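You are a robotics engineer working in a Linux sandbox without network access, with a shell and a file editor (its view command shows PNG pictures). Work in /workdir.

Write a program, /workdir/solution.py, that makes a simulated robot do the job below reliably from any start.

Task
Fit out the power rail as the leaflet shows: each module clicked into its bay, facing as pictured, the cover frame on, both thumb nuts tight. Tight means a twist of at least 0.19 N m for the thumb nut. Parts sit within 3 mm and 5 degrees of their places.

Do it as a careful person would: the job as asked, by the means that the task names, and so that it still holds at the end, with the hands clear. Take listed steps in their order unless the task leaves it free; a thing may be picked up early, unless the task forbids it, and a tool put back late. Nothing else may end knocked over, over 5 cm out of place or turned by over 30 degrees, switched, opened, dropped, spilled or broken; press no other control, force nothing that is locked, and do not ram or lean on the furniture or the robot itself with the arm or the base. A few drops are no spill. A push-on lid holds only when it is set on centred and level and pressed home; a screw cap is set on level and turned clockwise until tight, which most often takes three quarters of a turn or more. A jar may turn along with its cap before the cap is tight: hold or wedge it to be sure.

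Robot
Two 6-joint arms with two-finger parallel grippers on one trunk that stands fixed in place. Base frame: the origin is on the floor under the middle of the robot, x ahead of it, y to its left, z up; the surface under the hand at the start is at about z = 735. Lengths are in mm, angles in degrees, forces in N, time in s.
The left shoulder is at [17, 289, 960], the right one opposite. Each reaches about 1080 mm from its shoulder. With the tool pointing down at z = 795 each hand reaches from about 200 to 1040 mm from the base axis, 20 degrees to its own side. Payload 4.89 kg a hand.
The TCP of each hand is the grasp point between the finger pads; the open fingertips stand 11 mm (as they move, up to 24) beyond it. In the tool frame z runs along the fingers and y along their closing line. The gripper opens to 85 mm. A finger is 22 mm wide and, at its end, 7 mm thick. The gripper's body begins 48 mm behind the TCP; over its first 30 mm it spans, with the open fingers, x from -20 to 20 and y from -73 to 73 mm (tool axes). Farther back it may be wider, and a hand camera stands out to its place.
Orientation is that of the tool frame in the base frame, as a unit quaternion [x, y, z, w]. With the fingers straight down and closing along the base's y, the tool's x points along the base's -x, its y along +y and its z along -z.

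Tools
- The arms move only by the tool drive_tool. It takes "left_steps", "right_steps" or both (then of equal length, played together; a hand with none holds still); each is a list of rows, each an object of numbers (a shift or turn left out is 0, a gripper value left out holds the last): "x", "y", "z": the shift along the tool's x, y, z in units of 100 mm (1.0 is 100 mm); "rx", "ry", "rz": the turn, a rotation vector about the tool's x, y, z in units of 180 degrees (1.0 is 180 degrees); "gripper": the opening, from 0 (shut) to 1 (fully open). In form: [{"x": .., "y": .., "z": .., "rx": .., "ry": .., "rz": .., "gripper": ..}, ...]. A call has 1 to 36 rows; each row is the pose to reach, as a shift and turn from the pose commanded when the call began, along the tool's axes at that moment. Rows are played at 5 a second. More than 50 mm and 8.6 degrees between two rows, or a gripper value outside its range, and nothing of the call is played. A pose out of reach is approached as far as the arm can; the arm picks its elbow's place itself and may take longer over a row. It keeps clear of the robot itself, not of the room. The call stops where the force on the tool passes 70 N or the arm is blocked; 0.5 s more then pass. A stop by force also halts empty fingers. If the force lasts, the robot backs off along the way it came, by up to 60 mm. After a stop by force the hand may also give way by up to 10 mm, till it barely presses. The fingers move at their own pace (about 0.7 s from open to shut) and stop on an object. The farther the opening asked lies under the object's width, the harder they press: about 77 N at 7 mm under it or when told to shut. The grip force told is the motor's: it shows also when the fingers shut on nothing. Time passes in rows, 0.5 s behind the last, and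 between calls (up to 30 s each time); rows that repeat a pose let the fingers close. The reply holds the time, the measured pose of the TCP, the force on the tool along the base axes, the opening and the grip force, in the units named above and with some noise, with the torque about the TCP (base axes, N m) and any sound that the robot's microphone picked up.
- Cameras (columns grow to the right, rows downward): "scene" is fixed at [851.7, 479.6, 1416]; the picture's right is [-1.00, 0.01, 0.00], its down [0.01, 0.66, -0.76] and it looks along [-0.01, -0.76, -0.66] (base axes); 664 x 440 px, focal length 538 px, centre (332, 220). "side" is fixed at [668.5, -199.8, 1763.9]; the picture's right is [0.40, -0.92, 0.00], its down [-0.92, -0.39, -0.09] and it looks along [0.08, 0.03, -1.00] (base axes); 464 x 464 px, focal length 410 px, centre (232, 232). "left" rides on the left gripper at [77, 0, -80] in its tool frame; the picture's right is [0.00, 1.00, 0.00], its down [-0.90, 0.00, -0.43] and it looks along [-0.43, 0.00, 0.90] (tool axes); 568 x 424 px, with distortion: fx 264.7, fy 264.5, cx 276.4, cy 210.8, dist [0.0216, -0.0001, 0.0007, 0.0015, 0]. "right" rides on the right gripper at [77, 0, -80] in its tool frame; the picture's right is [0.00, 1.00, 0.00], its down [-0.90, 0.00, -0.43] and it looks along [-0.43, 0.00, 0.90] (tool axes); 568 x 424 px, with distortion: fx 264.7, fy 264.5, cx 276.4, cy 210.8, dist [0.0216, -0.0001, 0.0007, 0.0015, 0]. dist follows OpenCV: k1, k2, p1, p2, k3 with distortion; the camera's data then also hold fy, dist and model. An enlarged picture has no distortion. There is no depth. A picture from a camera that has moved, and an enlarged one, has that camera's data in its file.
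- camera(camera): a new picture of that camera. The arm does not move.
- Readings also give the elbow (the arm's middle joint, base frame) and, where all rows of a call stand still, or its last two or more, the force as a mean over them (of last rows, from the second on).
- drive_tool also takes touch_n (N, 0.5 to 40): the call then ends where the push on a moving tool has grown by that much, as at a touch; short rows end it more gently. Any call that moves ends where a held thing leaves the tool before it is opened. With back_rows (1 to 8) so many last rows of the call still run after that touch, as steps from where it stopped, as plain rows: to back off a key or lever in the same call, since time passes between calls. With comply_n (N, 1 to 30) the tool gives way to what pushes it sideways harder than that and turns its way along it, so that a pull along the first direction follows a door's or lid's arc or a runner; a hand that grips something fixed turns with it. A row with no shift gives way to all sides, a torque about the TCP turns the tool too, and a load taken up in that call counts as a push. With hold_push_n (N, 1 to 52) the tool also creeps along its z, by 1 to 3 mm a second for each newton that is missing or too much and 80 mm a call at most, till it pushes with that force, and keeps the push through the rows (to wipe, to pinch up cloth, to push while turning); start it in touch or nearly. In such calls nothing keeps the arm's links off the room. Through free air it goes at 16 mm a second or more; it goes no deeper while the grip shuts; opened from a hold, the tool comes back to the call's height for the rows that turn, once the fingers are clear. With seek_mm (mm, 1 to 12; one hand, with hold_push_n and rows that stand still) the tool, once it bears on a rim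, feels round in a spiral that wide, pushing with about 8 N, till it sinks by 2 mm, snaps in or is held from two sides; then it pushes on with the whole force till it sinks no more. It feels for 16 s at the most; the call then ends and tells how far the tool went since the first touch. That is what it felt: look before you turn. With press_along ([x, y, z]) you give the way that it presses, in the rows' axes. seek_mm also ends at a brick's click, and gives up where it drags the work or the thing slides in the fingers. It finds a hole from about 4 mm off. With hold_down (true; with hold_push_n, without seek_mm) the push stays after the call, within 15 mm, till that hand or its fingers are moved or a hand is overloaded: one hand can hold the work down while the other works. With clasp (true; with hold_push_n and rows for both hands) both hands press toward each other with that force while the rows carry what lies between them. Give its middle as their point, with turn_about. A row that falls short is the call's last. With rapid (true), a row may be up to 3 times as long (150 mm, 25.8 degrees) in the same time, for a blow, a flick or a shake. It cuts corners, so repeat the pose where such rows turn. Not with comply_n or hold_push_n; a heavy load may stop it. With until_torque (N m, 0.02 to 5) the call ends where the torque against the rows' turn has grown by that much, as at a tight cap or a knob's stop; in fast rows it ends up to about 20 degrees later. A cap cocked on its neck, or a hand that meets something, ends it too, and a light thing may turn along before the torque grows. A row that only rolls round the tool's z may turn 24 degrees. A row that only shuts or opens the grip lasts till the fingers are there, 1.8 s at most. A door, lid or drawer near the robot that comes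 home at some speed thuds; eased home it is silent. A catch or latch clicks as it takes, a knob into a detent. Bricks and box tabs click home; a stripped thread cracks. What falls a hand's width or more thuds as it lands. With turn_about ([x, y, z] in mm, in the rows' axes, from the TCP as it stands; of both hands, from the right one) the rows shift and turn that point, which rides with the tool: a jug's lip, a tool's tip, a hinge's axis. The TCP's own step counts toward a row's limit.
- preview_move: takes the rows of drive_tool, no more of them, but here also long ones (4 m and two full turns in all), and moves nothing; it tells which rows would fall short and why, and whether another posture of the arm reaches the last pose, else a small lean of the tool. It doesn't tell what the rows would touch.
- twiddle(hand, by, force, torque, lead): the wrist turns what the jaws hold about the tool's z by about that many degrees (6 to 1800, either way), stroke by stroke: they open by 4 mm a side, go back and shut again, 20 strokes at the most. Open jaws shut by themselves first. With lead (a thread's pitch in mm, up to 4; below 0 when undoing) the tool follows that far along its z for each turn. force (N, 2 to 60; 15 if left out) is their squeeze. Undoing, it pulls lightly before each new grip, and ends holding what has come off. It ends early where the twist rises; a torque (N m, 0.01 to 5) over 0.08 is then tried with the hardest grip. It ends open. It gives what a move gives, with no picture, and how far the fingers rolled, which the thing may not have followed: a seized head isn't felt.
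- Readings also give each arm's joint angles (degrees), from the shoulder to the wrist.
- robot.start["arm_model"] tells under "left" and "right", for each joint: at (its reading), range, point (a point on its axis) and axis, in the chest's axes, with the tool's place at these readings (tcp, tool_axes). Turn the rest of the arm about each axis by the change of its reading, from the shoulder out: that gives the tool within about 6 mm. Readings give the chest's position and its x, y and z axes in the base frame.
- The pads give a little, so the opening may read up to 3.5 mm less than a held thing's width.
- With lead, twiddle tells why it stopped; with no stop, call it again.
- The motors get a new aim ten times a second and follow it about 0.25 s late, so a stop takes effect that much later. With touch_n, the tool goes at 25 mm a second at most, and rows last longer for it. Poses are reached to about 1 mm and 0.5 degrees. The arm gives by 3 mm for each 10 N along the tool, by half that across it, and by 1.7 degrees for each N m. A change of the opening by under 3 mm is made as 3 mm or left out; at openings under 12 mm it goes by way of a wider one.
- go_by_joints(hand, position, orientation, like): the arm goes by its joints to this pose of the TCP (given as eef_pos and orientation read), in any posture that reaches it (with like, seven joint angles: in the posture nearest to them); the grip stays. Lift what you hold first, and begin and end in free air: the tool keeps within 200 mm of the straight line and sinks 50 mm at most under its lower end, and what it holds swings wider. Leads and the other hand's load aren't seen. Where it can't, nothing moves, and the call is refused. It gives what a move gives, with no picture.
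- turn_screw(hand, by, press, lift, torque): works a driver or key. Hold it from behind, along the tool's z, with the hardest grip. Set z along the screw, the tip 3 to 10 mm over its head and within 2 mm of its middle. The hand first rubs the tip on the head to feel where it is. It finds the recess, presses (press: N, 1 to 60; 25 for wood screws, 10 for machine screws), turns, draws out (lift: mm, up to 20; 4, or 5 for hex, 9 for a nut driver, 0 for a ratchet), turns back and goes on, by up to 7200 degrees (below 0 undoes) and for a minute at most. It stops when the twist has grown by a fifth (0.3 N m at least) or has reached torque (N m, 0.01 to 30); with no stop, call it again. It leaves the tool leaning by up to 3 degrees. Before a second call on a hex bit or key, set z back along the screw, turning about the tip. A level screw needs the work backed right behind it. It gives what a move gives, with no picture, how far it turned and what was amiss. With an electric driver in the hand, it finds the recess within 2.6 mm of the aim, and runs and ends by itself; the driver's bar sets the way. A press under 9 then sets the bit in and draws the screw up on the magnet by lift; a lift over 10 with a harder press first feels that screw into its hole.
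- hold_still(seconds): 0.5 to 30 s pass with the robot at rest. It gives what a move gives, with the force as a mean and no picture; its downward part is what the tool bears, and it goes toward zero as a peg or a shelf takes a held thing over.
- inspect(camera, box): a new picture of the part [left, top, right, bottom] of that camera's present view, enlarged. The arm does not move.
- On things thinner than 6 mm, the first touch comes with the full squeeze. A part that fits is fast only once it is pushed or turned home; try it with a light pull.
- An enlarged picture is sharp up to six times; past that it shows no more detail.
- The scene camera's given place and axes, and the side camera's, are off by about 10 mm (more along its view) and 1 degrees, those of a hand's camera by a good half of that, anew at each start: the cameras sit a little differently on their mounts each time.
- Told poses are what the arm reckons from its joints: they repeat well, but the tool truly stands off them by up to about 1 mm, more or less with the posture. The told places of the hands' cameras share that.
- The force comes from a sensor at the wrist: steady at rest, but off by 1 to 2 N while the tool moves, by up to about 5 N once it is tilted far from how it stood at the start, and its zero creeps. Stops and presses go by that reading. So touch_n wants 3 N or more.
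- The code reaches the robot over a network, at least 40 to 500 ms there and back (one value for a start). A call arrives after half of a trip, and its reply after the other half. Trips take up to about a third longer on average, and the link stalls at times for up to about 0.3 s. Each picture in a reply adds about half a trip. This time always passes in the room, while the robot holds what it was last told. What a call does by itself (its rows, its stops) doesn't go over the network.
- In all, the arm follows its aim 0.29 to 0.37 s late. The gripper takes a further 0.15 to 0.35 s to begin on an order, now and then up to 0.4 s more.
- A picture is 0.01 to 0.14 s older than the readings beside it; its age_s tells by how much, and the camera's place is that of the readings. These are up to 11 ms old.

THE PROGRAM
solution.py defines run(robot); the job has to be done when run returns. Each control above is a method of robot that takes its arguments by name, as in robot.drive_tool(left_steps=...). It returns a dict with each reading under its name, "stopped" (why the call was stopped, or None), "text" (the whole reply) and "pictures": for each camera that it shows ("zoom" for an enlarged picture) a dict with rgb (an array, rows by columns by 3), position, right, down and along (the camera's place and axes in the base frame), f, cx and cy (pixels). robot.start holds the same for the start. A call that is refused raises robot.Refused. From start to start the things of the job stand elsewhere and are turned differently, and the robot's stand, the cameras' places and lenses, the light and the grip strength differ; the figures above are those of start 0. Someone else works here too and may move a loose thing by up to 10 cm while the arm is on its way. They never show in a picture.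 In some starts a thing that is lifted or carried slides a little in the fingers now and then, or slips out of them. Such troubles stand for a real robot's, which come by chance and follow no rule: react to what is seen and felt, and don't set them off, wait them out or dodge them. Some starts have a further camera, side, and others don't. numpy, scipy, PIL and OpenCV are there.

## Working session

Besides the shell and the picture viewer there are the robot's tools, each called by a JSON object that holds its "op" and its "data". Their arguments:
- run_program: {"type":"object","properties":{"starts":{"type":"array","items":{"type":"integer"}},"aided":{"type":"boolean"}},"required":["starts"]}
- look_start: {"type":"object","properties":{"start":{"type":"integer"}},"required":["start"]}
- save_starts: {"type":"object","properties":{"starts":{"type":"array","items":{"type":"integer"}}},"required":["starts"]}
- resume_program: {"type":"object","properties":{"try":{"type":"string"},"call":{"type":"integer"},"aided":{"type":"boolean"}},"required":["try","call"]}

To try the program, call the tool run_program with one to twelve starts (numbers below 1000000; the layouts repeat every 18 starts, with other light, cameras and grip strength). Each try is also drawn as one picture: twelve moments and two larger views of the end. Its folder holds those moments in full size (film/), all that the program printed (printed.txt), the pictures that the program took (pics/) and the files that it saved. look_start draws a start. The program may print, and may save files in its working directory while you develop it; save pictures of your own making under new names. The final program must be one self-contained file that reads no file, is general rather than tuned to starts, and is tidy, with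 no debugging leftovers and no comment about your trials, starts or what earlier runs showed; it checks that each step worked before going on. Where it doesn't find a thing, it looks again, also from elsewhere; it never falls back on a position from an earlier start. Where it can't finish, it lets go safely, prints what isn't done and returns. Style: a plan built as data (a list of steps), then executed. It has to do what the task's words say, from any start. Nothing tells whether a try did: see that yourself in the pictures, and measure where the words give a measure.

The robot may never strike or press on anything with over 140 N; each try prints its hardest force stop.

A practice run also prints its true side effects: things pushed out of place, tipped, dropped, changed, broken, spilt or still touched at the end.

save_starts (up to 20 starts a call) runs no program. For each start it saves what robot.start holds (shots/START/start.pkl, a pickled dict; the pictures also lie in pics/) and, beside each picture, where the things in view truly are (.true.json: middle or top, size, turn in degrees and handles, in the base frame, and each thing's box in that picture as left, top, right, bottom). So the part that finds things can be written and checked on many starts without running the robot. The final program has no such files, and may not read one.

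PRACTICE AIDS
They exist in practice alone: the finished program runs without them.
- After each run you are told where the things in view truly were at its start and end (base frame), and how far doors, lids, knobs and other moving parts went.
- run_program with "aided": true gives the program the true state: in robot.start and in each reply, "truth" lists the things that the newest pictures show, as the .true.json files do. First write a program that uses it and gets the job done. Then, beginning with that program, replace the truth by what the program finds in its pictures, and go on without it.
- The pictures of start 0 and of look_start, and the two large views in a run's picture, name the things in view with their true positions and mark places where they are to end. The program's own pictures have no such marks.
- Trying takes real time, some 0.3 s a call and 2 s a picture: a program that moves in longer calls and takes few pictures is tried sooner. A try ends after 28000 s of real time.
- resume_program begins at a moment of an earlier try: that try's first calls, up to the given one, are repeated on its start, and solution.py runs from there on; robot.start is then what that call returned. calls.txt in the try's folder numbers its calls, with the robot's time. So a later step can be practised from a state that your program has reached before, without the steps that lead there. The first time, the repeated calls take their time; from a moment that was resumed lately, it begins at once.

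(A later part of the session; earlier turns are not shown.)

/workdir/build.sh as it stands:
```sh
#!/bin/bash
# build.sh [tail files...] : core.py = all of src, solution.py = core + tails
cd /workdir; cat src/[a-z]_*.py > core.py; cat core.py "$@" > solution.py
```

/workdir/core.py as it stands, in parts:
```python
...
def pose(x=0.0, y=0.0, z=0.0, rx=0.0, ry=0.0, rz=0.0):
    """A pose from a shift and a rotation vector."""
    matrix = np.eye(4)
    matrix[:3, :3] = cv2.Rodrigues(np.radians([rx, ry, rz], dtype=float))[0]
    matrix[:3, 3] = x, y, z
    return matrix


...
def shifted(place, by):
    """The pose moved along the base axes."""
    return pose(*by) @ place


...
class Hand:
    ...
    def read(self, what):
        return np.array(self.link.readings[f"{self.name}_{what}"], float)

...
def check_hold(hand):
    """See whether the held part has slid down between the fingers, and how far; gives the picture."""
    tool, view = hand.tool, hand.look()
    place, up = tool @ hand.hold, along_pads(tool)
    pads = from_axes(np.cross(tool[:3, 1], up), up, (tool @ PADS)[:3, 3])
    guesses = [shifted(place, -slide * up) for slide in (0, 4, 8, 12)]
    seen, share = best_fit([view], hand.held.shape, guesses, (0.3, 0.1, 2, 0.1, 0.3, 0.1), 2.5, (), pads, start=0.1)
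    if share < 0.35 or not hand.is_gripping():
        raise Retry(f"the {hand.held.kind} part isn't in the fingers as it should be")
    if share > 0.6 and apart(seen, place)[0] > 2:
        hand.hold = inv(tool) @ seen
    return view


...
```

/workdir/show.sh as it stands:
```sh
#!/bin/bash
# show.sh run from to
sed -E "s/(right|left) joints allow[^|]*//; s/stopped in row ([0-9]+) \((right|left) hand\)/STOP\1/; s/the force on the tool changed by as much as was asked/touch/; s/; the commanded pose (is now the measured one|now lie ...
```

```bash
cd /workdir && cat allk19.sh; cat k19.py
```

```text
cd /workdir; ./build.sh; python3 k19.py 0 1 2 3 4 5 6 7 8 > /tmp/a.txt 2>&1 & python3 k19.py 9 10 11 12 13 14 15 16 17 > /tmp/b.txt 2>&1; wait; cat /tmp/a.txt /tmp/b.txt
# offline planning test with true poses
from devv import *
import sys
def mkcell(s):
    r=R(); r.start=pickle.load(open(f'shots/{s}/start.pkl','rb')); c=Cell(r); T=truths(s)
    c.desk=truedesk(s); c.main=min(c.hands,key=lambda h:norm((c.at(330,430)-h.base)[:2]))
    for h in c.hands: h.calibrated=True
    t=[t for t in T if t['name']=='power rail'][0]; c.rail=Thing('rail',pose(*t['centre'][:2],759,rz=t['yaw']))
    c.mat=Thing('mat',c.desk@{9:pose(314,413,739,rz=2.7),13:pose(301,426,739,rz=-2.1),11:pose(324,432,739)}.get(s,pose(327,431,739)))
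    for t in T:
        k=[k for k in('frame','nut','red s','white o','blue c','yellow n','green v') if k in t['name']]
        if k:
            P=tpose(t)
            if t['tilt']==90: P=pose(*t['centre'],rz=180)@pose(ry=90)
            elif t['tilt']:
                m=carry(inv(c.mat.place),t['centre'])[:2]; ax=np.argmax(abs(m)-(170,260)); out=c.mat.place[:3,ax]*np.sign(m[ax])
                P=pose(*t['centre'],*(np.cross(UP,out)*t['tilt']))@pose(rz=t['yaw'])
            c.loose.append(Thing(k[0].split()[0],P))
    return c
def desc(leg,th):
    if not leg.hand: return 'NONE'
    a=th.place@leg.grasp.pose; b=leg.goal@leg.grasp.pose
    return f"{leg.hand.name[0]}{leg.cost:.1f}/{180-tilt_of(a):.0f}/{180-tilt_of(b):.0f}"
def sim(c):
    out=[]
    def aside(th,keep=(),depth=0):
        leg=best_leg(c,th,free_places(c,th,keep))
        if not leg.hand: out.append(f'STUCK {th.kind}'); return False
        z=footprint(th.shape,leg.goal,20); crowd=in_the_way(c,z,th)
        if crowd: return aside(crowd[0],[*keep,*z])
        out.append(f'({th.kind[:3]} {desc(leg,th)})'); th.place=leg.goal; return True
    home=c.rail.place; w=working_place(c)
    for th in in_the_way(c,swept(home,w),None): aside(th,swept(home,w))
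    leg=best_leg(c,c.rail,[(0,w)])
    out.append(f"rail {(inv(c.desk)@w-inv(c.desk)@home)[:2,3].round()} {yaw_of(inv(home)@w):.0f} {desc(leg,c.rail)} w{leg.grasp.width if leg.hand else 0}")
    c.rail.place=w
    jobs=[(k,[pose(BAYS[i],0,15)]) for i,k in enumerate(s.kind for s in SEATS[:6])]+[('frame',either_way(pose(z=23)))]+[('nut',[pose(x,0,38,rz=t) for t in range(0,360,30)]) for x in STUDS]
    for k,seats in jobs:
        th=min([t for t in c.loose if t.kind==k],key=lambda p:norm(p.middle-carry(w,seats[0][:3,3])))
        for tol in (3,5,7,9):
            leg=best_leg(c,th,[(0,w@s) for s in seats])
            if leg.cost<tol: out.append(f'{k[:3]} {desc(leg,th)}'); break
            if not aside(th): break
        else: out.append('FAIL '+k)
        c.loose.remove(th); c.fitted.append(th)
    leg=best_leg(c,c.rail,[(12*sh,between(home,w,sh)) for sh in(0,.2,.4,.6)])
    out.append(f'back {desc(leg,c.rail)} {apart(leg.goal,home)[0] if leg.hand else -1:.0f}')
    return out
if __name__=='__main__':
  for s in map(int,sys.argv[1:]):
    c=mkcell(s); t0=time.time(); o=sim(c); print(s,f'{time.time()-t0:.0f}s',' '.join(o),flush=True)
```

```bash
cd /workdir && python - <<'E'
def sub(p,*pairs):
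    s=open(p).read()
    for a,b in pairs:
        assert s.count(a)==1,(p,a,s.count(a))
        s=s.replace(a,b)
    open(p,'w').write(s)
sub('src/h_job.py',
('''    """See whether the held part has slid down between the fingers, and how far; gives the picture."""''',
 '''    """See whether the held part has slid down between the fingers, or the long frame has swung; gives the picture."""'''),
('''    guesses = [shifted(place, -slide * up) for slide in (0, 4, 8, 12)]
''','''    swings = (0, 2, -2, 4, -4, 6, -6) if hand.held.kind == "frame" else (0,)
    guesses = [pads @ pose(z=-slide, ry=swing) @ inv(pads) @ place for swing in swings for slide in (0, 4, 8, 12)]
'''))
E
cp /tmp/a.txt /tmp/a_old.txt; cp /tmp/b.txt /tmp/b_old.txt; bash allk19.sh | cut -c1-420; awk 'length>120{print FILENAME": "FNR}' core.py
```

```text
0 17s (whi r0.5/0/0) rail [-40. -15.] 12 r0.9/0/0 w58 red r0.7/0/0 whi r0.7/0/0 (whi r3.8/7/7) whi r0.7/0/0 (blu r1.1/10/7) blu r0.7/0/0 (yel l2.4/0/0) yel r0.7/0/0 gre r0.7/0/0 (fra r7.7/15/15) fra r0.5/0/0 nut r0.2/0/0 (nut r5.2/30/30) nut r0.2/0/0 back r0.9/0/0 0
1 10s rail [ -5. -45.] 6 r0.0/0/0 w58 red r1.2/0/0 whi r2.1/0/0 (whi r3.2/19/30) whi r0.7/0/0 (blu r3.5/22/22) blu r0.7/0/0 yel r0.7/0/0 gre r1.4/13/0 (fra r6.4/15/15) fra r0.5/0/0 nut r1.2/0/0 nut r2.5/15/15 back r0.0/0/0 0
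2 15s rail [-40. -15.] 12 r0.9/0/0 w58 red r0.7/0/0 (whi r1.4/8/8) whi r0.7/0/0 (whi r1.6/8/7) whi r0.7/0/0 (blu r4.2/30/30) blu r0.7/0/0 yel r1.2/11/0 (gre r0.9/7/7) gre r0.7/0/0 (fra r8.3/15/15) fra r0.5/0/0 nut r0.2/0/0 (nut r5.7/30/30) nut r0.2/0/0 back r0.9/0/0 0
3 14s (red r0.9/0/0) rail [-40. -45.] 0 r0.0/0/0 w58 red r0.7/0/0 whi r1.4/14/0 whi r0.7/0/0 (blu r1.3/14/7) blu r0.7/0/0 yel r0.7/0/0 gre r0.7/0/0 (fra r5.9/15/15) fra r0.5/0/0 nut r0.2/0/0 (nut r5.5/30/30) nut r0.2/0/0 back r0.0/0/0 0
4 12s rail [ -5. -15.] 9 r0.0/0/0 w58 red r0.7/0/0 whi r0.7/0/0 (whi r2.8/22/22) whi r0.7/0/0 blu r0.7/0/0 yel r1.4/13/0 (gre r4.9/38/38) gre r0.7/0/0 (fra r6.3/15/15) fra r0.5/0/0 nut r0.2/0/0 nut r1.2/7/7 back r0.0/0/0 0
5 11s (whi r0.6/0/0) (blu r0.6/0/0) (gre r0.5/0/0) rail [-85. -45.] 3 r1.7/15/15 w58 (red r4.2/23/22) red r0.7/0/0 whi r0.7/0/0 whi r1.5/0/0 blu r0.7/0/0 yel r0.7/0/0 gre r0.7/0/0 (fra r7.0/22/22) fra r0.5/0/0 nut r0.2/0/0 nut r0.2/0/0 back r1.7/15/15 0
6 10s (blu r1.3/7/7) rail [-40. -15.] 12 r0.9/0/0 w58 red r0.7/0/0 whi r1.3/11/0 (whi r9.6/19/30) whi r0.7/0/0 blu r0.7/0/0 yel r0.7/0/0 gre r0.7/0/0 (fra r8.0/15/15) fra r0.5/0/0 nut r2.2/15/15 nut r0.2/0/0 back r0.9/0/0 0
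7 11s rail [-25. -30.] 12 r0.9/0/0 w58 red r0.7/0/0 (whi l7.1/38/38) whi r0.7/0/0 (whi r2.4/7/7) whi r0.7/0/0 blu r0.7/0/0 yel r0.7/0/0 gre r1.4/13/0 (fra r8.3/15/15) fra r0.5/0/0 nut r0.5/0/0 nut r0.2/0/0 back r0.9/0/0 0
8 11s (red r0.5/0/0) rail [-50.  15.] 12 r0.9/0/0 w58 red r0.7/0/0 (whi r7.5/45/45) whi r0.7/0/0 whi r0.7/0/0 (blu r10.2/30/30) blu r0.7/0/0 yel r0.7/0/0 gre r0.7/0/0 (fra r10.9/30/30) fra r0.5/0/0 nut l1.7/0/0 nut r0.2/0/0 back r0.9/0/0 0
9 10s rail [ -5. -30.] 9 r0.0/0/0 w58 red r0.7/0/0 whi r0.7/0/0 (whi r2.8/22/22) whi r0.7/0/0 (blu r6.4/46/52) blu r0.7/0/0 yel r1.2/10/0 gre r0.7/0/0 (fra r7.3/15/15) fra r0.5/0/0 nut r1.6/8/8 nut r0.2/0/0 back r0.0/0/0 0
10 12s rail [-25. -15.] 9 r0.0/0/0 w58 (red r2.8/18/30) red r0.7/0/0 whi r1.5/15/0 whi r0.7/0/0 blu r0.7/0/0 yel r1.1/9/0 gre r0.7/0/0 (fra r7.2/15/15) fra r0.5/0/0 (nut r6.3/38/38) nut r0.2/0/0 nut r2.2/15/15 back r0.0/0/0 0
11 9s rail [-25. -15.] 3 r0.0/0/0 w58 red r1.5/13/0 whi r0.8/0/0 whi r0.7/0/0 (blu r1.1/8/7) blu r0.7/0/0 yel r0.7/0/0 gre r0.7/0/0 (fra r6.3/15/15) fra r0.5/0/0 nut r1.1/0/0 nut r1.2/8/8 back r0.0/0/0 0
12 15s rail [-30.   0.] 12 r0.9/0/0 w58 (red r3.8/17/30) red r1.2/0/0 whi r1.5/0/0 whi r0.7/0/0 (blu r2.6/15/15) blu r0.7/0/0 yel r0.7/0/0 gre r0.7/0/0 (fra r6.2/15/15) fra r0.5/0/0 nut r1.2/0/0 (nut r4.5/22/22) nut r0.2/0/0 back r0.9/0/0 0
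13 16s rail [-35. -30.] 3 r0.0/0/0 w58 red r1.3/13/0 whi r1.3/12/0 (whi r1.8/13/15) whi r0.7/0/0 (blu r4.2/32/38) blu r0.7/0/0 yel r0.7/0/0 gre r0.7/0/0 (fra r6.4/15/15) fra r0.5/0/0 (nut l3.5/8/8) nut r0.2/0/0 nut r2.2/15/15 back r0.0/0/0 0
14 11s rail [-45.   0.] 12 r0.9/0/0 w58 (red r2.4/18/22) red r0.7/0/0 (whi l6.9/30/30) whi r0.7/0/0 whi r0.7/0/0 (blu r11.0/38/38) blu r0.7/0/0 yel r1.5/15/0 gre r0.7/0/0 (fra r7.4/15/15) fra r0.5/0/0 nut l2.7/8/7 nut r0.2/0/0 back r0.9/0/0 0
15 8s rail [0. 0.] -6 l0.0/0/0 w58 red l0.7/0/0 whi l0.9/0/0 (whi l4.8/38/38) whi l0.7/0/0 blu l0.7/0/0 yel l1.3/12/0 gre l0.7/0/0 fra l0.5/0/0 nut l0.2/0/0 nut l0.2/0/0 back l0.0/0/0 0
16 16s rail [-35. -60.] 0 r0.9/0/0 w58 red r0.9/0/0 (whi r1.9/8/8) whi r0.7/0/0 whi r0.7/0/0 (blu r10.5/30/30) blu r0.7/0/0 yel r0.7/0/0 (gre r6.2/38/38) gre r0.7/0/0 (fra r7.4/15/15) fra r0.5/0/0 nut r1.3/0/0 (nut r7.2/30/60) nut r0.2/0/0 back r0.9/0/0 0
17 13s rail [-40. -15.] 12 r0.9/0/0 w58 red r0.7/0/0 (whi l4.1/15/15) whi r0.7/0/0 (whi r3.6/30/30) whi r0.7/0/0 (blu r5.8/30/30) blu r0.7/0/0 yel r0.7/0/0 gre r0.7/0/0 (fra r10.7/38/38) fra r0.5/0/0 nut r2.2/15/15 nut r2.2/15/15 back r0.9/0/0 0
```

```bash
cd /workdir && ./show.sh 019_start1006 60 300 170 | grep -B7 -A10 "survey" | grep -v "hold_push_n" | sed -n 1,80p; ./show.sh 019_start1000 150 230 170 | grep -v hold_push | head -40
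```

```text
[89 197s] sighting [ 0.2 0.4 -0.5] sh 0.96 red at [ 888.3 -104.4 773.5] yaw -90.2 tilt 0.0
[89 197s] ===== click in the first white outlet module
[94 207s] examine white at [850.2 59.2 762.3] yaw 179.0 tilt 0.0
[96 213s] track white at [850.5 59.4 762.3] yaw 178.7 tilt 0.1 sh 1.00
[98 218s] r {'touch_n': 10} -> [848, 59.5, 776.2] F [-0.3, -1.2, -0.7] M [0.16, -0.04, 0.05] w 56.4 
[102 225s] take RETRY the fingers didn't close on the white part
[120 252s] sighting None sh 0.32 white at [ 888.6 -151.7 774. ] yaw -90.0 tilt 0.0
[120 252s] survey 
 rail at [ 888.6 -223.7 772. ] yaw -90.0 tilt 0.0
 frame at [1033.4 -165.1 750.2] yaw 90.0 tilt 0.0
 white at [935.3 9.1 762.2] yaw 179.1 tilt 0.0
 yellow at [683.5 -46.1 753.9] yaw -97.9 tilt 0.0
 green at [996.4 57.2 762. ] yaw -150.6 tilt 0.0
 white at [ 656.8 -198.9 753.9] yaw -168.9 tilt 0.0
 blue at [ 999.6 -488.8 754. ] yaw 178.6 tilt 0.0
 nut at [ 734.5 -308.8 747.5] yaw -4.7 tilt 90.0
 nut at [786.1 46.8 751. ] yaw -44.5 tilt 0.0
[125 272s] examine white at [935.4 9. 762.4] yaw 179.0 tilt 0.0
--
[204 421s] track blue at [ 999.2 -488.2 753.9] yaw 178.3 tilt 0.0 sh 1.00
[206 427s] r {'touch_n': 10} -> [995.6, -483.8, 763.7] F [0.4, -1.1, -0.3] M [0.13, 0.07, 0.08] w 73.2 
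[210 434s] take blue right lean 30 cost 3 w 61.9/61 j [ -8. 70. 47. 141. 108. -145.]
[212 436s] check_hold blue at [ 998.8 -487.9 833.8] yaw 178.7 tilt 0.1 sh 0.97 w 61.9
[214 438s] check_hold blue at [ 797. -345.1 834.7] yaw 179.7 tilt 0.2 sh 0.97 w 61.9
[215 442s] r {'touch_n': 4} -> [792.9, -340.7, 800.2] F [-4.7, 0.4, 8.1] M [0.24, -0.05, 0.17] w 54.0 STOP15: touch | stopped in row 15 (right hand): the force on the too
[234 470s] sighting None sh 0.50 blue at [ 889.3 -247.7 774. ] yaw -90.1 tilt 0.0
[234 470s] survey 
 rail at [ 889.3 -223.7 772. ] yaw -90.1 tilt 0.0
 frame at [1033.7 -165.3 750. ] yaw 90.0 tilt 0.0
 yellow at [683.8 -46.6 753.9] yaw -97.7 tilt 0.0
 green at [997. 56.9 762. ] yaw -150.2 tilt 0.0
 blue at [ 809.5 -340.4 762.1] yaw 169.9 tilt 0.0
 nut at [786.9 45.7 751. ] yaw 84.0 tilt 0.0
 nut at [ 734.3 -308.9 747.5] yaw -11.2 tilt 90.0
[239 493s] examine blue at [ 809.7 -340.1 762.2] yaw 170.5 tilt 0.0
[241 497s] track blue at [ 809.9 -340.1 762.1] yaw 170.6 tilt 0.0 sh 1.00
[243 503s] r {'touch_n': 10} -> [810.5, -340.1, 786.9] F [-0.1, -1, 0.7] M [0.14, 0, 0.02] w 56.4 
[150 311s] take white right lean 0 cost 0.2 w 44.0/44 j [ 7. 38. 96. 134. 90. 30.]
[152 313s] check_hold white at [ 685.2 -209. 833.6] yaw -22.7 tilt 0.2 sh 0.94 w 44.0
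[154 316s] check_hold white at [ 894. -206.7 833.9] yaw -81.0 tilt 0.2 sh 0.98 w 44.0
[154 316s] track rail at [ 898.7 -229.4 772. ] yaw -80.6 tilt 0.0 sh 0.98
[156 320s] r {'touch_n': 6} -> [894.6, -205.2, 825.4] F [0.5, -0.6, 0.3] M [0.09, 0.07, 0.0] w 44.0 
[160 326s] r {'touch_n': 4} -> [894.7, -204.9, 812.6] F [0.4, -0.8, 0.4] M [0.13, 0.05, -0.01] w 44.0 STOP8: touch | stopped in row 8 (right hand): the force on the tool 
[166 340s] release ok
[167 340s] sighting [0.3 0.3 0.2] sh 0.94 white at [ 895.1 -205.9 774.2] yaw -80.7 tilt 0.0
[167 340s] ===== click in the blue charger module
[171 346s] examine blue at [ 699.4 -325.9 753.8] yaw 28.5 tilt 0.0
[174 355s] track blue at [ 699.2 -326. 753.8] yaw 28.5 tilt 0.0 sh 1.00
[176 360s] r {'touch_n': 10} -> [699.5, -325.6, 778.9] F [0.4, -0.4, 0.7] M [0.07, 0.05, 0.0] w 56.4 
[180 366s] take RETRY the fingers didn't close on the blue part
[198 389s] sighting None sh 0.39 blue at [ 903.2 -252.9 774. ] yaw -80.7 tilt 0.0
[198 389s] survey 
 rail at [ 899.3 -229.2 772. ] yaw -80.7 tilt 0.0
 frame at [1016.8 -387.5 750.6] yaw 89.9 tilt 0.0
 yellow at [719.3 20.6 754. ] yaw 137.0 tilt 0.0
 green at [794.6 -5.8 762.1] yaw -76.3 tilt 0.0
 blue at [ 642.6 -266.5 754.1] yaw 28.7 tilt 0.0
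 nut at [ 951. -501.2 743. ] yaw -48.9 tilt 0.0
 nut at [984.1 22.4 751. ] yaw -7.3 tilt 0.0
[202 407s] examine blue at [ 642.6 -266.7 754. ] yaw 28.6 tilt 0.0
[204 410s] track blue at [ 643.1 -266.4 754. ] yaw 28.4 tilt 0.0 sh 1.00
[206 416s] r {'touch_n': 10} -> [642.5, -266, 779.4] F [0.2, -0.3, 1.0] M [0.04, 0.03, -0.01] w 56.1 
[210 422s] take blue right lean 0 cost 0.2 w 44.0/44 j [ 2. 33. 106. 139. 90. -26.]
[212 424s] check_hold blue at [ 643. -266.4 834.4] yaw 28.4 tilt 0.1 sh 0.98 w 44.0
[214 428s] check_hold blue at [ 903.4 -253. 833.4] yaw -80.5 tilt 0.1 sh 0.93 w 44.0
[214 428s] track rail at [ 898.9 -229.5 772. ] yaw -80.7 tilt 0.0 sh 0.96
[216 432s] r {'touch_n': 6} -> [902.8, -253.3, 826.0] F [0.5, 0, 0.4] M [0.04, 0.07, -0.01] w 44.0 
[220 438s] r {'touch_n': 4} -> [902.5, -253.2, 810.8] F [0.5, -0.5, -1.0] M [0.05, 0.07, 0.01] w 44.0 STOP9: touch | stopped in row 9 (right hand): the force on the tool 
[226 452s] release ok
[227 452s] sighting [ 0.2 0.3 -0.1] sh 0.99 blue at [ 903.2 -253.3 773.9] yaw -80.6 tilt 0.0
[227 452s] ===== click in the yellow network module
```

```bash
cd /workdir && ./build.sh dev_run.py && python -c "import ast;ast.parse(open('solution.py').read())"
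```

```text
(no output)
```

{"op": "run_program", "data": {"starts": [1012,1013,1014,1015,1016,1017,1018,1019,1020,1021,1022,1023]}}

```text
start 1012: the program ran to its end; ended at 1280 s after 556 calls; force stops 0; side effects: none; picture: runs/020_start1012/film.png
truly, at the start (base frame, mm): power rail middle [923.0, -265.0, 772.0], turned -90.0 degrees; cover frame middle [1033.0, -265.0, 750.0], turned -90.0 degrees; red switch module middle [831.0, -253.0, 762.0], turned 11.0 degrees; white outlet module middle [796.0, -30.0, 762.0], turned 35.0 degrees; white outlet module middle [928.0, -562.0, 754.0], turned -127.0 degrees; blue charger module middle [668.0, -200.0, 754.0], turned -97.0 degrees; yellow network module middle [737.0, -236.0, 760.0], turned 129.0 degrees; green video module middle [990.0, -30.0, 762.0], turned -29.0 degrees; thumb nut middle [673.0, -141.0, 743.0], turned 72.0 degrees; thumb nut middle [724.0, -479.0, 743.0], turned -78.0 degrees; red porch middle [788.0, 62.0, 761.0], turned -90.0 degrees; mast middle [783.0, 133.0, 768.0], turned 0.0 degrees; site sign middle [818.0, 195.0, 762.0], turned -90.0 degrees; green roof middle [866.0, 52.0, 748.0], turned -90.0 degrees; white roof middle [856.0, 133.0, 748.0], turned -90.0 degrees; model tree middle [818.0, 265.0, 769.0], turned -90.0 degrees
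truly, at the end (base frame, mm): power rail middle [923.0, -265.0, 772.0], turned -90.0 degrees; cover frame middle [923.0, -265.0, 782.0], turned 90.0 degrees; red switch module middle [922.0, -145.0, 774.0], turned -90.0 degrees; white outlet module middle [922.0, -193.0, 774.0], turned -90.0 degrees; white outlet module middle [923.0, -241.0, 774.0], turned -90.0 degrees; blue charger module middle [923.0, -289.0, 774.0], turned -90.0 degrees; yellow network module middle [923.0, -337.0, 774.0], turned -90.0 degrees; green video module middle [923.0, -385.0, 774.0], turned -89.0 degrees; thumb nut middle [922.0, -105.0, 797.0], turned -74.0 degrees; thumb nut middle [923.0, -425.0, 797.0], turned -26.0 degrees
The power rail is fitted out.

start 1013: the program ran to its end; ended at 1469 s after 608 calls; force stops 0; side effects: none; picture: runs/020_start1013/film.png
truly, at the start (base frame, mm): power rail middle [920.0, -107.0, 772.0], turned 87.0 degrees; cover frame middle [1033.0, -165.0, 750.0], turned -90.0 degrees; red switch module middle [722.0, -434.0, 758.0], turned -8.0 degrees; white outlet module middle [798.0, 78.0, 762.0], turned -1.0 degrees; white outlet module middle [819.0, -184.0, 762.0], turned -114.0 degrees; blue charger module middle [822.0, -255.0, 762.0], turned 11.0 degrees; yellow network module middle [701.0, -134.0, 754.0], turned -162.0 degrees; green video module middle [808.0, -66.0, 762.0], turned -61.0 degrees; thumb nut middle [648.0, 44.0, 743.0], turned -135.0 degrees; thumb nut middle [897.0, -382.0, 751.0], turned 165.0 degrees; red porch middle [788.0, 162.0, 761.0], turned -90.0 degrees; mast middle [783.0, 233.0, 768.0], turned 0.0 degrees; site sign middle [818.0, 295.0, 762.0], turned -90.0 degrees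; green roof middle [866.0, 152.0, 748.0], turned -90.0 degrees; white roof middle [856.0, 233.0, 748.0], turned -90.0 degrees; beige work board middle [918.0, -165.0, 739.0], turned -90.0 degrees
truly, at the end (base frame, mm): power rail middle [919.0, -107.0, 772.0], turned 87.0 degrees; cover frame middle [920.0, -108.0, 782.0], turned -93.0 degrees; red switch module middle [912.0, -227.0, 774.0], turned 87.0 degrees; white outlet module middle [918.0, -131.0, 774.0], turned 87.0 degrees; white outlet module middle [915.0, -179.0, 774.0], turned 87.0 degrees; blue charger module middle [921.0, -84.0, 774.0], turned 87.0 degrees; yellow network module middle [924.0, -36.0, 774.0], turned 87.0 degrees; green video module middle [926.0, 12.0, 774.0], turned 87.0 degrees; thumb nut middle [929.0, 52.0, 797.0], turned 103.0 degrees; thumb nut middle [910.0, -267.0, 797.0], turned -131.0 degrees
put the rail back: the rail met something on its way
The power rail is fitted out.

start 1014: the program ran to its end; ended at 1216 s after 561 calls; force stops 0; side effects: none; picture: runs/020_start1014/film.png
truly, at the start (base frame, mm): power rail middle [923.0, -165.0, 772.0], turned -90.0 degrees; cover frame middle [1033.0, -165.0, 750.0], turned -90.0 degrees; red switch module middle [787.0, -246.0, 762.0], turned 118.0 degrees; white outlet module middle [723.0, 13.0, 758.0], turned 94.0 degrees; white outlet module middle [949.0, -438.0, 760.0], turned 68.0 degrees; blue charger module middle [877.0, -405.0, 762.0], turned -47.0 degrees; yellow network module middle [791.0, 29.0, 762.0], turned -82.0 degrees; green video module middle [784.0, -163.0, 762.0], turned 59.0 degrees; thumb nut middle [871.0, 76.0, 751.0], turned -95.0 degrees; thumb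 nut middle [694.0, -290.0, 743.0], turned 74.0 degrees; red porch middle [788.0, 162.0, 761.0], turned -90.0 degrees; mast middle [783.0, 233.0, 768.0], turned 0.0 degrees; green roof middle [866.0, 152.0, 748.0], turned -90.0 degrees; site sign middle [818.0, 295.0, 762.0], turned -90.0 degrees; white roof middle [856.0, 233.0, 748.0], turned -90.0 degrees; model tree middle [818.0, 365.0, 769.0], turned -90.0 degrees
truly, at the end (base frame, mm): power rail middle [924.0, -166.0, 772.0], turned -90.0 degrees; cover frame middle [923.0, -167.0, 782.0], turned -90.0 degrees; red switch module middle [924.0, -46.0, 774.0], turned -91.0 degrees; white outlet module middle [924.0, -94.0, 774.0], turned -90.0 degrees; white outlet module middle [924.0, -142.0, 774.0], turned -90.0 degrees; blue charger module middle [924.0, -190.0, 774.0], turned -91.0 degrees; yellow network module middle [923.0, -238.0, 774.0], turned -90.0 degrees; green video module middle [923.0, -286.0, 774.0], turned -90.0 degrees; thumb nut middle [924.0, -6.0, 797.0], turned -33.0 degrees; thumb nut middle [923.0, -326.0, 797.0], turned -70.0 degrees
The power rail is fitted out.

start 1015: the program ran to its end; ended at 1332 s after 549 calls; force stops 0; side effects: none; picture: runs/020_start1015/film.png
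truly, at the start (base frame, mm): power rail middle [923.0, -165.0, 772.0], turned -90.0 degrees; cover frame middle [1033.0, -165.0, 750.0], turned -90.0 degrees; red switch module middle [711.0, -211.0, 754.0], turned -149.0 degrees; white outlet module middle [1019.0, 56.0, 762.0], turned -139.0 degrees; white outlet module middle [820.0, -405.0, 762.0], turned 20.0 degrees; blue charger module middle [788.0, -109.0, 762.0], turned 150.0 degrees; yellow network module middle [716.0, 2.0, 754.0], turned -66.0 degrees; green video module middle [737.0, -297.0, 760.0], turned 143.0 degrees; thumb nut middle [676.0, -124.0, 743.0], turned -98.0 degrees; thumb nut middle [803.0, -333.0, 751.0], turned 129.0 degrees; red porch middle [788.0, 162.0, 761.0], turned -90.0 degrees; mast middle [783.0, 233.0, 768.0], turned 0.0 degrees
truly, at the end (base frame, mm): power rail middle [923.0, -164.0, 772.0], turned -90.0 degrees; cover frame middle [923.0, -165.0, 782.0], turned -90.0 degrees; red switch module middle [924.0, -44.0, 774.0], turned -90.0 degrees; white outlet module middle [923.0, -92.0, 774.0], turned -90.0 degrees; white outlet module middle [923.0, -140.0, 774.0], turned -90.0 degrees; blue charger module middle [923.0, -188.0, 774.0], turned -90.0 degrees; yellow network module middle [923.0, -236.0, 774.0], turned -90.0 degrees; green video module middle [923.0, -284.0, 774.0], turned -90.0 degrees; thumb nut middle [924.0, -4.0, 797.0], turned 166.0 degrees; thumb nut middle [922.0, -324.0, 797.0], turned 92.0 degrees
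The power rail is fitted out.

start 1016: the program ran to its end; ended at 1466 s after 625 calls; force stops 0; side effects: none; picture: runs/020_start1016/film.png
truly, at the start (base frame, mm): power rail middle [923.0, -165.0, 772.0], turned -90.0 degrees; cover frame middle [1040.0, -267.0, 750.0], turned -92.0 degrees; red switch module middle [813.0, -195.0, 762.0], turned -36.0 degrees; white outlet module middle [1015.0, 26.0, 762.0], turned 38.0 degrees; white outlet module middle [682.0, -227.0, 754.0], turned -119.0 degrees; blue charger module middle [988.0, -505.0, 754.0], turned 163.0 degrees; yellow network module middle [765.0, -43.0, 762.0], turned -177.0 degrees; green video module middle [878.0, -381.0, 762.0], turned -95.0 degrees; thumb nut middle [855.0, 66.0, 751.0], turned 131.0 degrees; thumb nut middle [709.0, -94.0, 743.0], turned -136.0 degrees; red porch middle [788.0, 162.0, 761.0], turned -90.0 degrees; mast middle [783.0, 233.0, 768.0], turned 0.0 degrees; site sign middle [818.0, 295.0, 762.0], turned -90.0 degrees; green roof middle [866.0, 152.0, 748.0], turned -90.0 degrees; white roof middle [856.0, 233.0, 748.0], turned -90.0 degrees; model tree middle [818.0, 365.0, 769.0], turned -90.0 degrees
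truly, at the end (base frame, mm): power rail middle [923.0, -165.0, 772.0], turned -90.0 degrees; cover frame middle [923.0, -164.0, 782.0], turned 90.0 degrees; red switch module middle [923.0, -45.0, 774.0], turned -90.0 degrees; white outlet module middle [923.0, -93.0, 774.0], turned -90.0 degrees; white outlet module middle [923.0, -141.0, 774.0], turned -90.0 degrees; blue charger module middle [923.0, -189.0, 774.0], turned -90.0 degrees; yellow network module middle [922.0, -237.0, 774.0], turned -90.0 degrees; green video module middle [922.0, -285.0, 774.0], turned -90.0 degrees; thumb nut middle [923.0, -5.0, 797.0], turned 58.0 degrees; thumb nut middle [922.0, -325.0, 797.0], turned 39.0 degrees
put on the cover frame: the frame part has slipped in the fingers
The power rail is fitted out.

start 1017: the program ran to its end; ended at 1252 s after 599 calls; force stops 0; side effects: none; picture: runs/020_start1017/film.png
truly, at the start (base frame, mm): power rail middle [909.0, -182.0, 772.0], turned -87.0 degrees; cover frame middle [1019.0, -176.0, 750.0], turned -87.0 degrees; red switch module middle [772.0, -118.0, 762.0], turned 32.0 degrees; white outlet module middle [791.0, -14.0, 762.0], turned -156.0 degrees; white outlet module middle [824.0, -444.0, 762.0], turned 179.0 degrees; blue charger module middle [919.0, -466.0, 758.0], turned -135.0 degrees; yellow network module middle [707.0, -32.0, 759.0], turned 49.0 degrees; green video module middle [800.0, -229.0, 762.0], turned 49.0 degrees; thumb nut middle [850.0, 63.0, 751.0], turned -124.0 degrees; thumb nut middle [741.0, -289.0, 751.0], turned 23.0 degrees; red porch middle [788.0, 162.0, 761.0], turned -90.0 degrees; mast middle [783.0, 233.0, 768.0], turned 0.0 degrees
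truly, at the end (base frame, mm): power rail middle [909.0, -181.0, 772.0], turned -87.0 degrees; cover frame middle [908.0, -181.0, 782.0], turned 93.0 degrees; red switch module middle [903.0, -61.0, 774.0], turned -87.0 degrees; white outlet module middle [905.0, -109.0, 774.0], turned -87.0 degrees; white outlet module middle [908.0, -157.0, 774.0], turned -88.0 degrees; blue charger module middle [910.0, -205.0, 774.0], turned -87.0 degrees; yellow network module middle [912.0, -253.0, 774.0], turned -87.0 degrees; green video module middle [915.0, -301.0, 774.0], turned -87.0 degrees; thumb nut middle [901.0, -21.0, 797.0], turned -82.0 degrees; thumb nut middle [917.0, -341.0, 797.0], turned 174.0 degrees
The power rail is fitted out.

start 1018: the program ran to its end; ended at 1635 s after 668 calls; force stops 0; side effects: none; picture: runs/020_start1018/film.png
truly, at the start (base frame, mm): power rail middle [923.0, -215.0, 772.0], turned -90.0 degrees; cover frame middle [1016.0, -388.0, 750.0], turned 90.0 degrees; red switch module middle [849.0, -488.0, 760.0], turned 110.0 degrees; white outlet module middle [735.0, -101.0, 759.0], turned 95.0 degrees; white outlet module middle [686.0, -209.0, 754.0], turned -23.0 degrees; blue charger module middle [699.0, -326.0, 754.0], turned 28.0 degrees; yellow network module middle [721.0, 21.0, 758.0], turned 138.0 degrees; green video module middle [794.0, -6.0, 762.0], turned -76.0 degrees; thumb nut middle [984.0, 22.0, 751.0], turned 135.0 degrees; thumb nut middle [951.0, -502.0, 743.0], turned 117.0 degrees; red porch middle [788.0, 112.0, 761.0], turned -90.0 degrees; mast middle [783.0, 183.0, 768.0], turned 0.0 degrees; site sign middle [818.0, 245.0, 762.0], turned -90.0 degrees;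 model tree middle [818.0, 315.0, 769.0], turned -90.0 degrees; white roof middle [856.0, 183.0, 748.0], turned -90.0 degrees; green roof middle [866.0, 102.0, 748.0], turned -90.0 degrees
truly, at the end (base frame, mm): power rail middle [923.0, -215.0, 772.0], turned -90.0 degrees; cover frame middle [922.0, -214.0, 782.0], turned -90.0 degrees; red switch module middle [923.0, -95.0, 774.0], turned -90.0 degrees; white outlet module middle [923.0, -143.0, 774.0], turned -90.0 degrees; white outlet module middle [923.0, -191.0, 774.0], turned -90.0 degrees; blue charger module middle [923.0, -239.0, 774.0], turned -90.0 degrees; yellow network module middle [923.0, -287.0, 774.0], turned -90.0 degrees; green video module middle [923.0, -335.0, 774.0], turned -90.0 degrees; thumb nut middle [923.0, -55.0, 797.0], turned 56.0 degrees; thumb nut middle [923.0, -375.0, 797.0], turned -111.0 degrees
click in the yellow network module: the fingers didn't close on the yellow part
click in the yellow network module: no yellow part is in sight
click in the yellow network module: the yellow part is no longer where it was
put on the cover frame: the frame part is no longer where it was
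The power rail is fitted out.

start 1019: the program ran to its end; ended at 1412 s after 615 calls; force stops 0; side effects: none; picture: runs/020_start1019/film.png
truly, at the start (base frame, mm): power rail middle [920.0, -214.0, 772.0], turned -90.0 degrees; cover frame middle [1030.0, -214.0, 750.0], turned -90.0 degrees; red switch module middle [731.0, -165.0, 759.0], turned 69.0 degrees; white outlet module middle [781.0, 25.0, 762.0], turned -156.0 degrees; white outlet module middle [795.0, -426.0, 762.0], turned -164.0 degrees; blue charger module middle [871.0, -456.0, 762.0], turned 77.0 degrees; yellow network module middle [805.0, -95.0, 762.0], turned -90.0 degrees; green video module middle [808.0, -332.0, 762.0], turned -54.0 degrees; thumb nut middle [678.0, -79.0, 743.0], turned 102.0 degrees; thumb nut middle [966.0, -438.0, 751.0], turned -1.0 degrees; red porch middle [788.0, 112.0, 761.0], turned -90.0 degrees; mast middle [783.0, 183.0, 768.0], turned 0.0 degrees; site sign middle [818.0, 245.0, 762.0], turned -90.0 degrees; beige work board middle [915.0, -214.0, 739.0], turned -90.0 degrees; green roof middle [866.0, 102.0, 748.0], turned -90.0 degrees; white roof middle [856.0, 183.0, 748.0], turned -90.0 degrees
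truly, at the end (base frame, mm): power rail middle [920.0, -214.0, 772.0], turned -90.0 degrees; cover frame middle [920.0, -213.0, 782.0], turned -90.0 degrees; red switch module middle [920.0, -94.0, 774.0], turned -90.0 degrees; white outlet module middle [920.0, -142.0, 774.0], turned -90.0 degrees; white outlet module middle [920.0, -190.0, 774.0], turned -90.0 degrees; blue charger module middle [920.0, -238.0, 774.0], turned -90.0 degrees; yellow network module middle [920.0, -286.0, 774.0], turned -90.0 degrees; green video module middle [920.0, -334.0, 774.0], turned -91.0 degrees; thumb nut middle [920.0, -54.0, 797.0], turned 106.0 degrees; thumb nut middle [920.0, -374.0, 797.0], turned 79.0 degrees
click in the red switch module: the fingers didn't close on the red part
click in the second white outlet module: the white part has slipped in the fingers
The power rail is fitted out.

start 1020: the program ran to its end; ended at 1471 s after 567 calls; force stops 0; side effects: none; picture: runs/020_start1020/film.png
truly, at the start (base frame, mm): power rail middle [923.0, -165.0, 772.0], turned -90.0 degrees; cover frame middle [1027.0, -212.0, 750.0], turned -92.0 degrees; red switch module middle [838.0, -444.0, 758.0], turned 90.0 degrees; white outlet module middle [653.0, -45.0, 754.0], turned -100.0 degrees; white outlet module middle [814.0, 61.0, 762.0], turned -4.0 degrees; blue charger module middle [758.0, -417.0, 762.0], turned -162.0 degrees; yellow network module middle [833.0, -287.0, 762.0], turned 97.0 degrees; green video module middle [682.0, -290.0, 754.0], turned 41.0 degrees; thumb nut middle [755.0, 91.0, 751.0], turned -16.0 degrees; thumb nut middle [961.0, -489.0, 743.0], turned -49.0 degrees; red porch middle [788.0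, 162.0, 761.0], turned -90.0 degrees; mast middle [783.0, 233.0, 768.0], turned 0.0 degrees; site sign middle [818.0, 295.0, 762.0], turned -90.0 degrees; model tree middle [818.0, 365.0, 769.0], turned -90.0 degrees; white roof middle [856.0, 233.0, 748.0], turned -90.0 degrees; green roof middle [866.0, 152.0, 748.0], turned -90.0 degrees
truly, at the end (base frame, mm): power rail middle [923.0, -165.0, 772.0], turned -90.0 degrees; cover frame middle [923.0, -165.0, 782.0], turned -90.0 degrees; red switch module middle [922.0, -45.0, 774.0], turned -90.0 degrees; white outlet module middle [923.0, -141.0, 774.0], turned -90.0 degrees; white outlet module middle [923.0, -93.0, 774.0], turned -90.0 degrees; blue charger module middle [923.0, -189.0, 774.0], turned -90.0 degrees; yellow network module middle [923.0, -237.0, 774.0], turned -90.0 degrees; green video module middle [923.0, -285.0, 774.0], turned -90.0 degrees; thumb nut middle [922.0, -5.0, 797.0], turned 164.0 degrees; thumb nut middle [923.0, -325.0, 797.0], turned -1.0 degrees
The power rail is fitted out.

start 1021: the program ran to its end; ended at 1326 s after 600 calls; force stops 0; side effects: none; picture: runs/020_start1021/film.png
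truly, at the start (base frame, mm): power rail middle [896.0, -170.0, 772.0], turned -92.0 degrees; cover frame middle [1006.0, -174.0, 750.0], turned -92.0 degrees; red switch module middle [702.0, -191.0, 758.0], turned -4.0 degrees; white outlet module middle [706.0, 55.0, 758.0], turned 90.0 degrees; white outlet module middle [702.0, -394.0, 760.0], turned 54.0 degrees; blue charger module middle [785.0, -452.0, 758.0], turned 130.0 degrees; yellow network module middle [795.0, 24.0, 762.0], turned 174.0 degrees; green video module middle [688.0, -46.0, 754.0], turned -101.0 degrees; thumb nut middle [910.0, 57.0, 751.0], turned -2.0 degrees; thumb nut middle [863.0, -448.0, 743.0], turned -129.0 degrees; red porch middle [788.0, 162.0, 761.0], turned -90.0 degrees; mast middle [783.0, 233.0, 768.0], turned 0.0 degrees
truly, at the end (base frame, mm): power rail middle [897.0, -171.0, 772.0], turned -93.0 degrees; cover frame middle [896.0, -170.0, 782.0], turned 88.0 degrees; red switch module middle [902.0, -51.0, 774.0], turned -92.0 degrees; white outlet module middle [900.0, -99.0, 774.0], turned -93.0 degrees; white outlet module middle [898.0, -147.0, 774.0], turned -93.0 degrees; blue charger module middle [895.0, -195.0, 774.0], turned -92.0 degrees; yellow network module middle [893.0, -242.0, 774.0], turned -93.0 degrees; green video module middle [891.0, -290.0, 774.0], turned -92.0 degrees; thumb nut middle [904.0, -11.0, 797.0], turned 39.0 degrees; thumb nut middle [889.0, -330.0, 797.0], turned 9.0 degrees
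The power rail is fitted out.

start 1022: the program ran to its end; ended at 1573 s after 628 calls; force stops 0; side effects: none; picture: runs/020_start1022/film.png
truly, at the start (base frame, mm): power rail middle [923.0, -165.0, 772.0], turned -90.0 degrees; cover frame middle [1033.0, -165.0, 750.0], turned -90.0 degrees; red switch module middle [730.0, -418.0, 759.0], turned 49.0 degrees; white outlet module middle [1021.0, 62.0, 762.0], turned 70.0 degrees; white outlet module middle [874.0, -394.0, 762.0], turned -97.0 degrees; blue charger module middle [967.0, -503.0, 754.0], turned -6.0 degrees; yellow network module middle [735.0, -124.0, 759.0], turned 97.0 degrees; green video module middle [694.0, -203.0, 754.0], turned -33.0 degrees; thumb nut middle [898.0, 74.0, 751.0], turned -148.0 degrees; thumb nut middle [816.0, -371.0, 751.0], turned 47.0 degrees; red porch middle [788.0, 162.0, 761.0], turned -90.0 degrees; mast middle [783.0, 233.0, 768.0], turned 0.0 degrees; site sign middle [818.0, 295.0, 762.0], turned -90.0 degrees; green roof middle [866.0, 152.0, 748.0], turned -90.0 degrees; white roof middle [856.0, 233.0, 748.0], turned -90.0 degrees
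truly, at the end (base frame, mm): power rail middle [922.0, -165.0, 772.0], turned -90.0 degrees; cover frame middle [923.0, -165.0, 782.0], turned -90.0 degrees; red switch module middle [922.0, -45.0, 774.0], turned -90.0 degrees; white outlet module middle [922.0, -93.0, 774.0], turned -90.0 degrees; white outlet module middle [922.0, -141.0, 774.0], turned -90.0 degrees; blue charger module middle [922.0, -189.0, 774.0], turned -90.0 degrees; yellow network module middle [922.0, -237.0, 774.0], turned -89.0 degrees; green video module middle [922.0, -285.0, 774.0], turned -90.0 degrees; thumb nut middle [922.0, -5.0, 797.0], turned -149.0 degrees; thumb nut middle [922.0, -325.0, 797.0], turned -166.0 degrees
click in the red switch module: no red part is in sight
tighten the first thumb nut: the fingers didn't close on the nut part
The power rail is fitted out.

start 1023: the program ran to its end; ended at 1213 s after 573 calls; force stops 0; side effects: none; picture: runs/020_start1023/film.png
truly, at the start (base frame, mm): power rail middle [840.0, 465.0, 772.0], turned -45.0 degrees; cover frame middle [918.0, 543.0, 750.0], turned -45.0 degrees; red switch module middle [869.0, 259.0, 762.0], turned -71.0 degrees; white outlet module middle [626.0, 593.0, 762.0], turned -136.0 degrees; white outlet module middle [1067.0, 233.0, 754.0], turned 152.0 degrees; blue charger module middle [825.0, 134.0, 754.0], turned 173.0 degrees; yellow network module middle [653.0, 370.0, 758.0], turned -122.0 degrees; green video module middle [784.0, 396.0, 762.0], turned -151.0 degrees; thumb nut middle [693.0, 303.0, 743.0], turned -28.0 degrees; thumb nut middle [763.0, 219.0, 743.0], turned 125.0 degrees; red porch middle [513.0, 601.0, 761.0], turned -45.0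 degrees; mast middle [460.0, 648.0, 768.0], turned 45.0 degrees; green roof middle [576.0, 649.0, 748.0], turned -45.0 degrees; site sign middle [441.0, 716.0, 762.0], turned -45.0 degrees; white roof middle [511.0, 699.0, 748.0], turned -45.0 degrees; model tree middle [391.0, 766.0, 769.0], turned -45.0 degrees
truly, at the end (base frame, mm): power rail middle [839.0, 466.0, 772.0], turned -45.0 degrees; cover frame middle [839.0, 465.0, 782.0], turned 135.0 degrees; red switch module middle [755.0, 551.0, 774.0], turned -45.0 degrees; white outlet module middle [788.0, 517.0, 774.0], turned -45.0 degrees; white outlet module middle [822.0, 483.0, 774.0], turned -45.0 degrees; blue charger module middle [856.0, 449.0, 774.0], turned -45.0 degrees; yellow network module middle [890.0, 415.0, 774.0], turned -46.0 degrees; green video module middle [924.0, 381.0, 774.0], turned -46.0 degrees; thumb nut middle [726.0, 579.0, 797.0], turned -61.0 degrees; thumb nut middle [952.0, 352.0, 797.0], turned 110.0 degrees; red porch middle [513.0, 601.0, 761.0], turned -45.0 degrees; mast middle [460.0, 648.0, 768.0], turned 45.0 degrees
click in the green video module: the green part has slipped in the fingers
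The power rail is fitted out.
```

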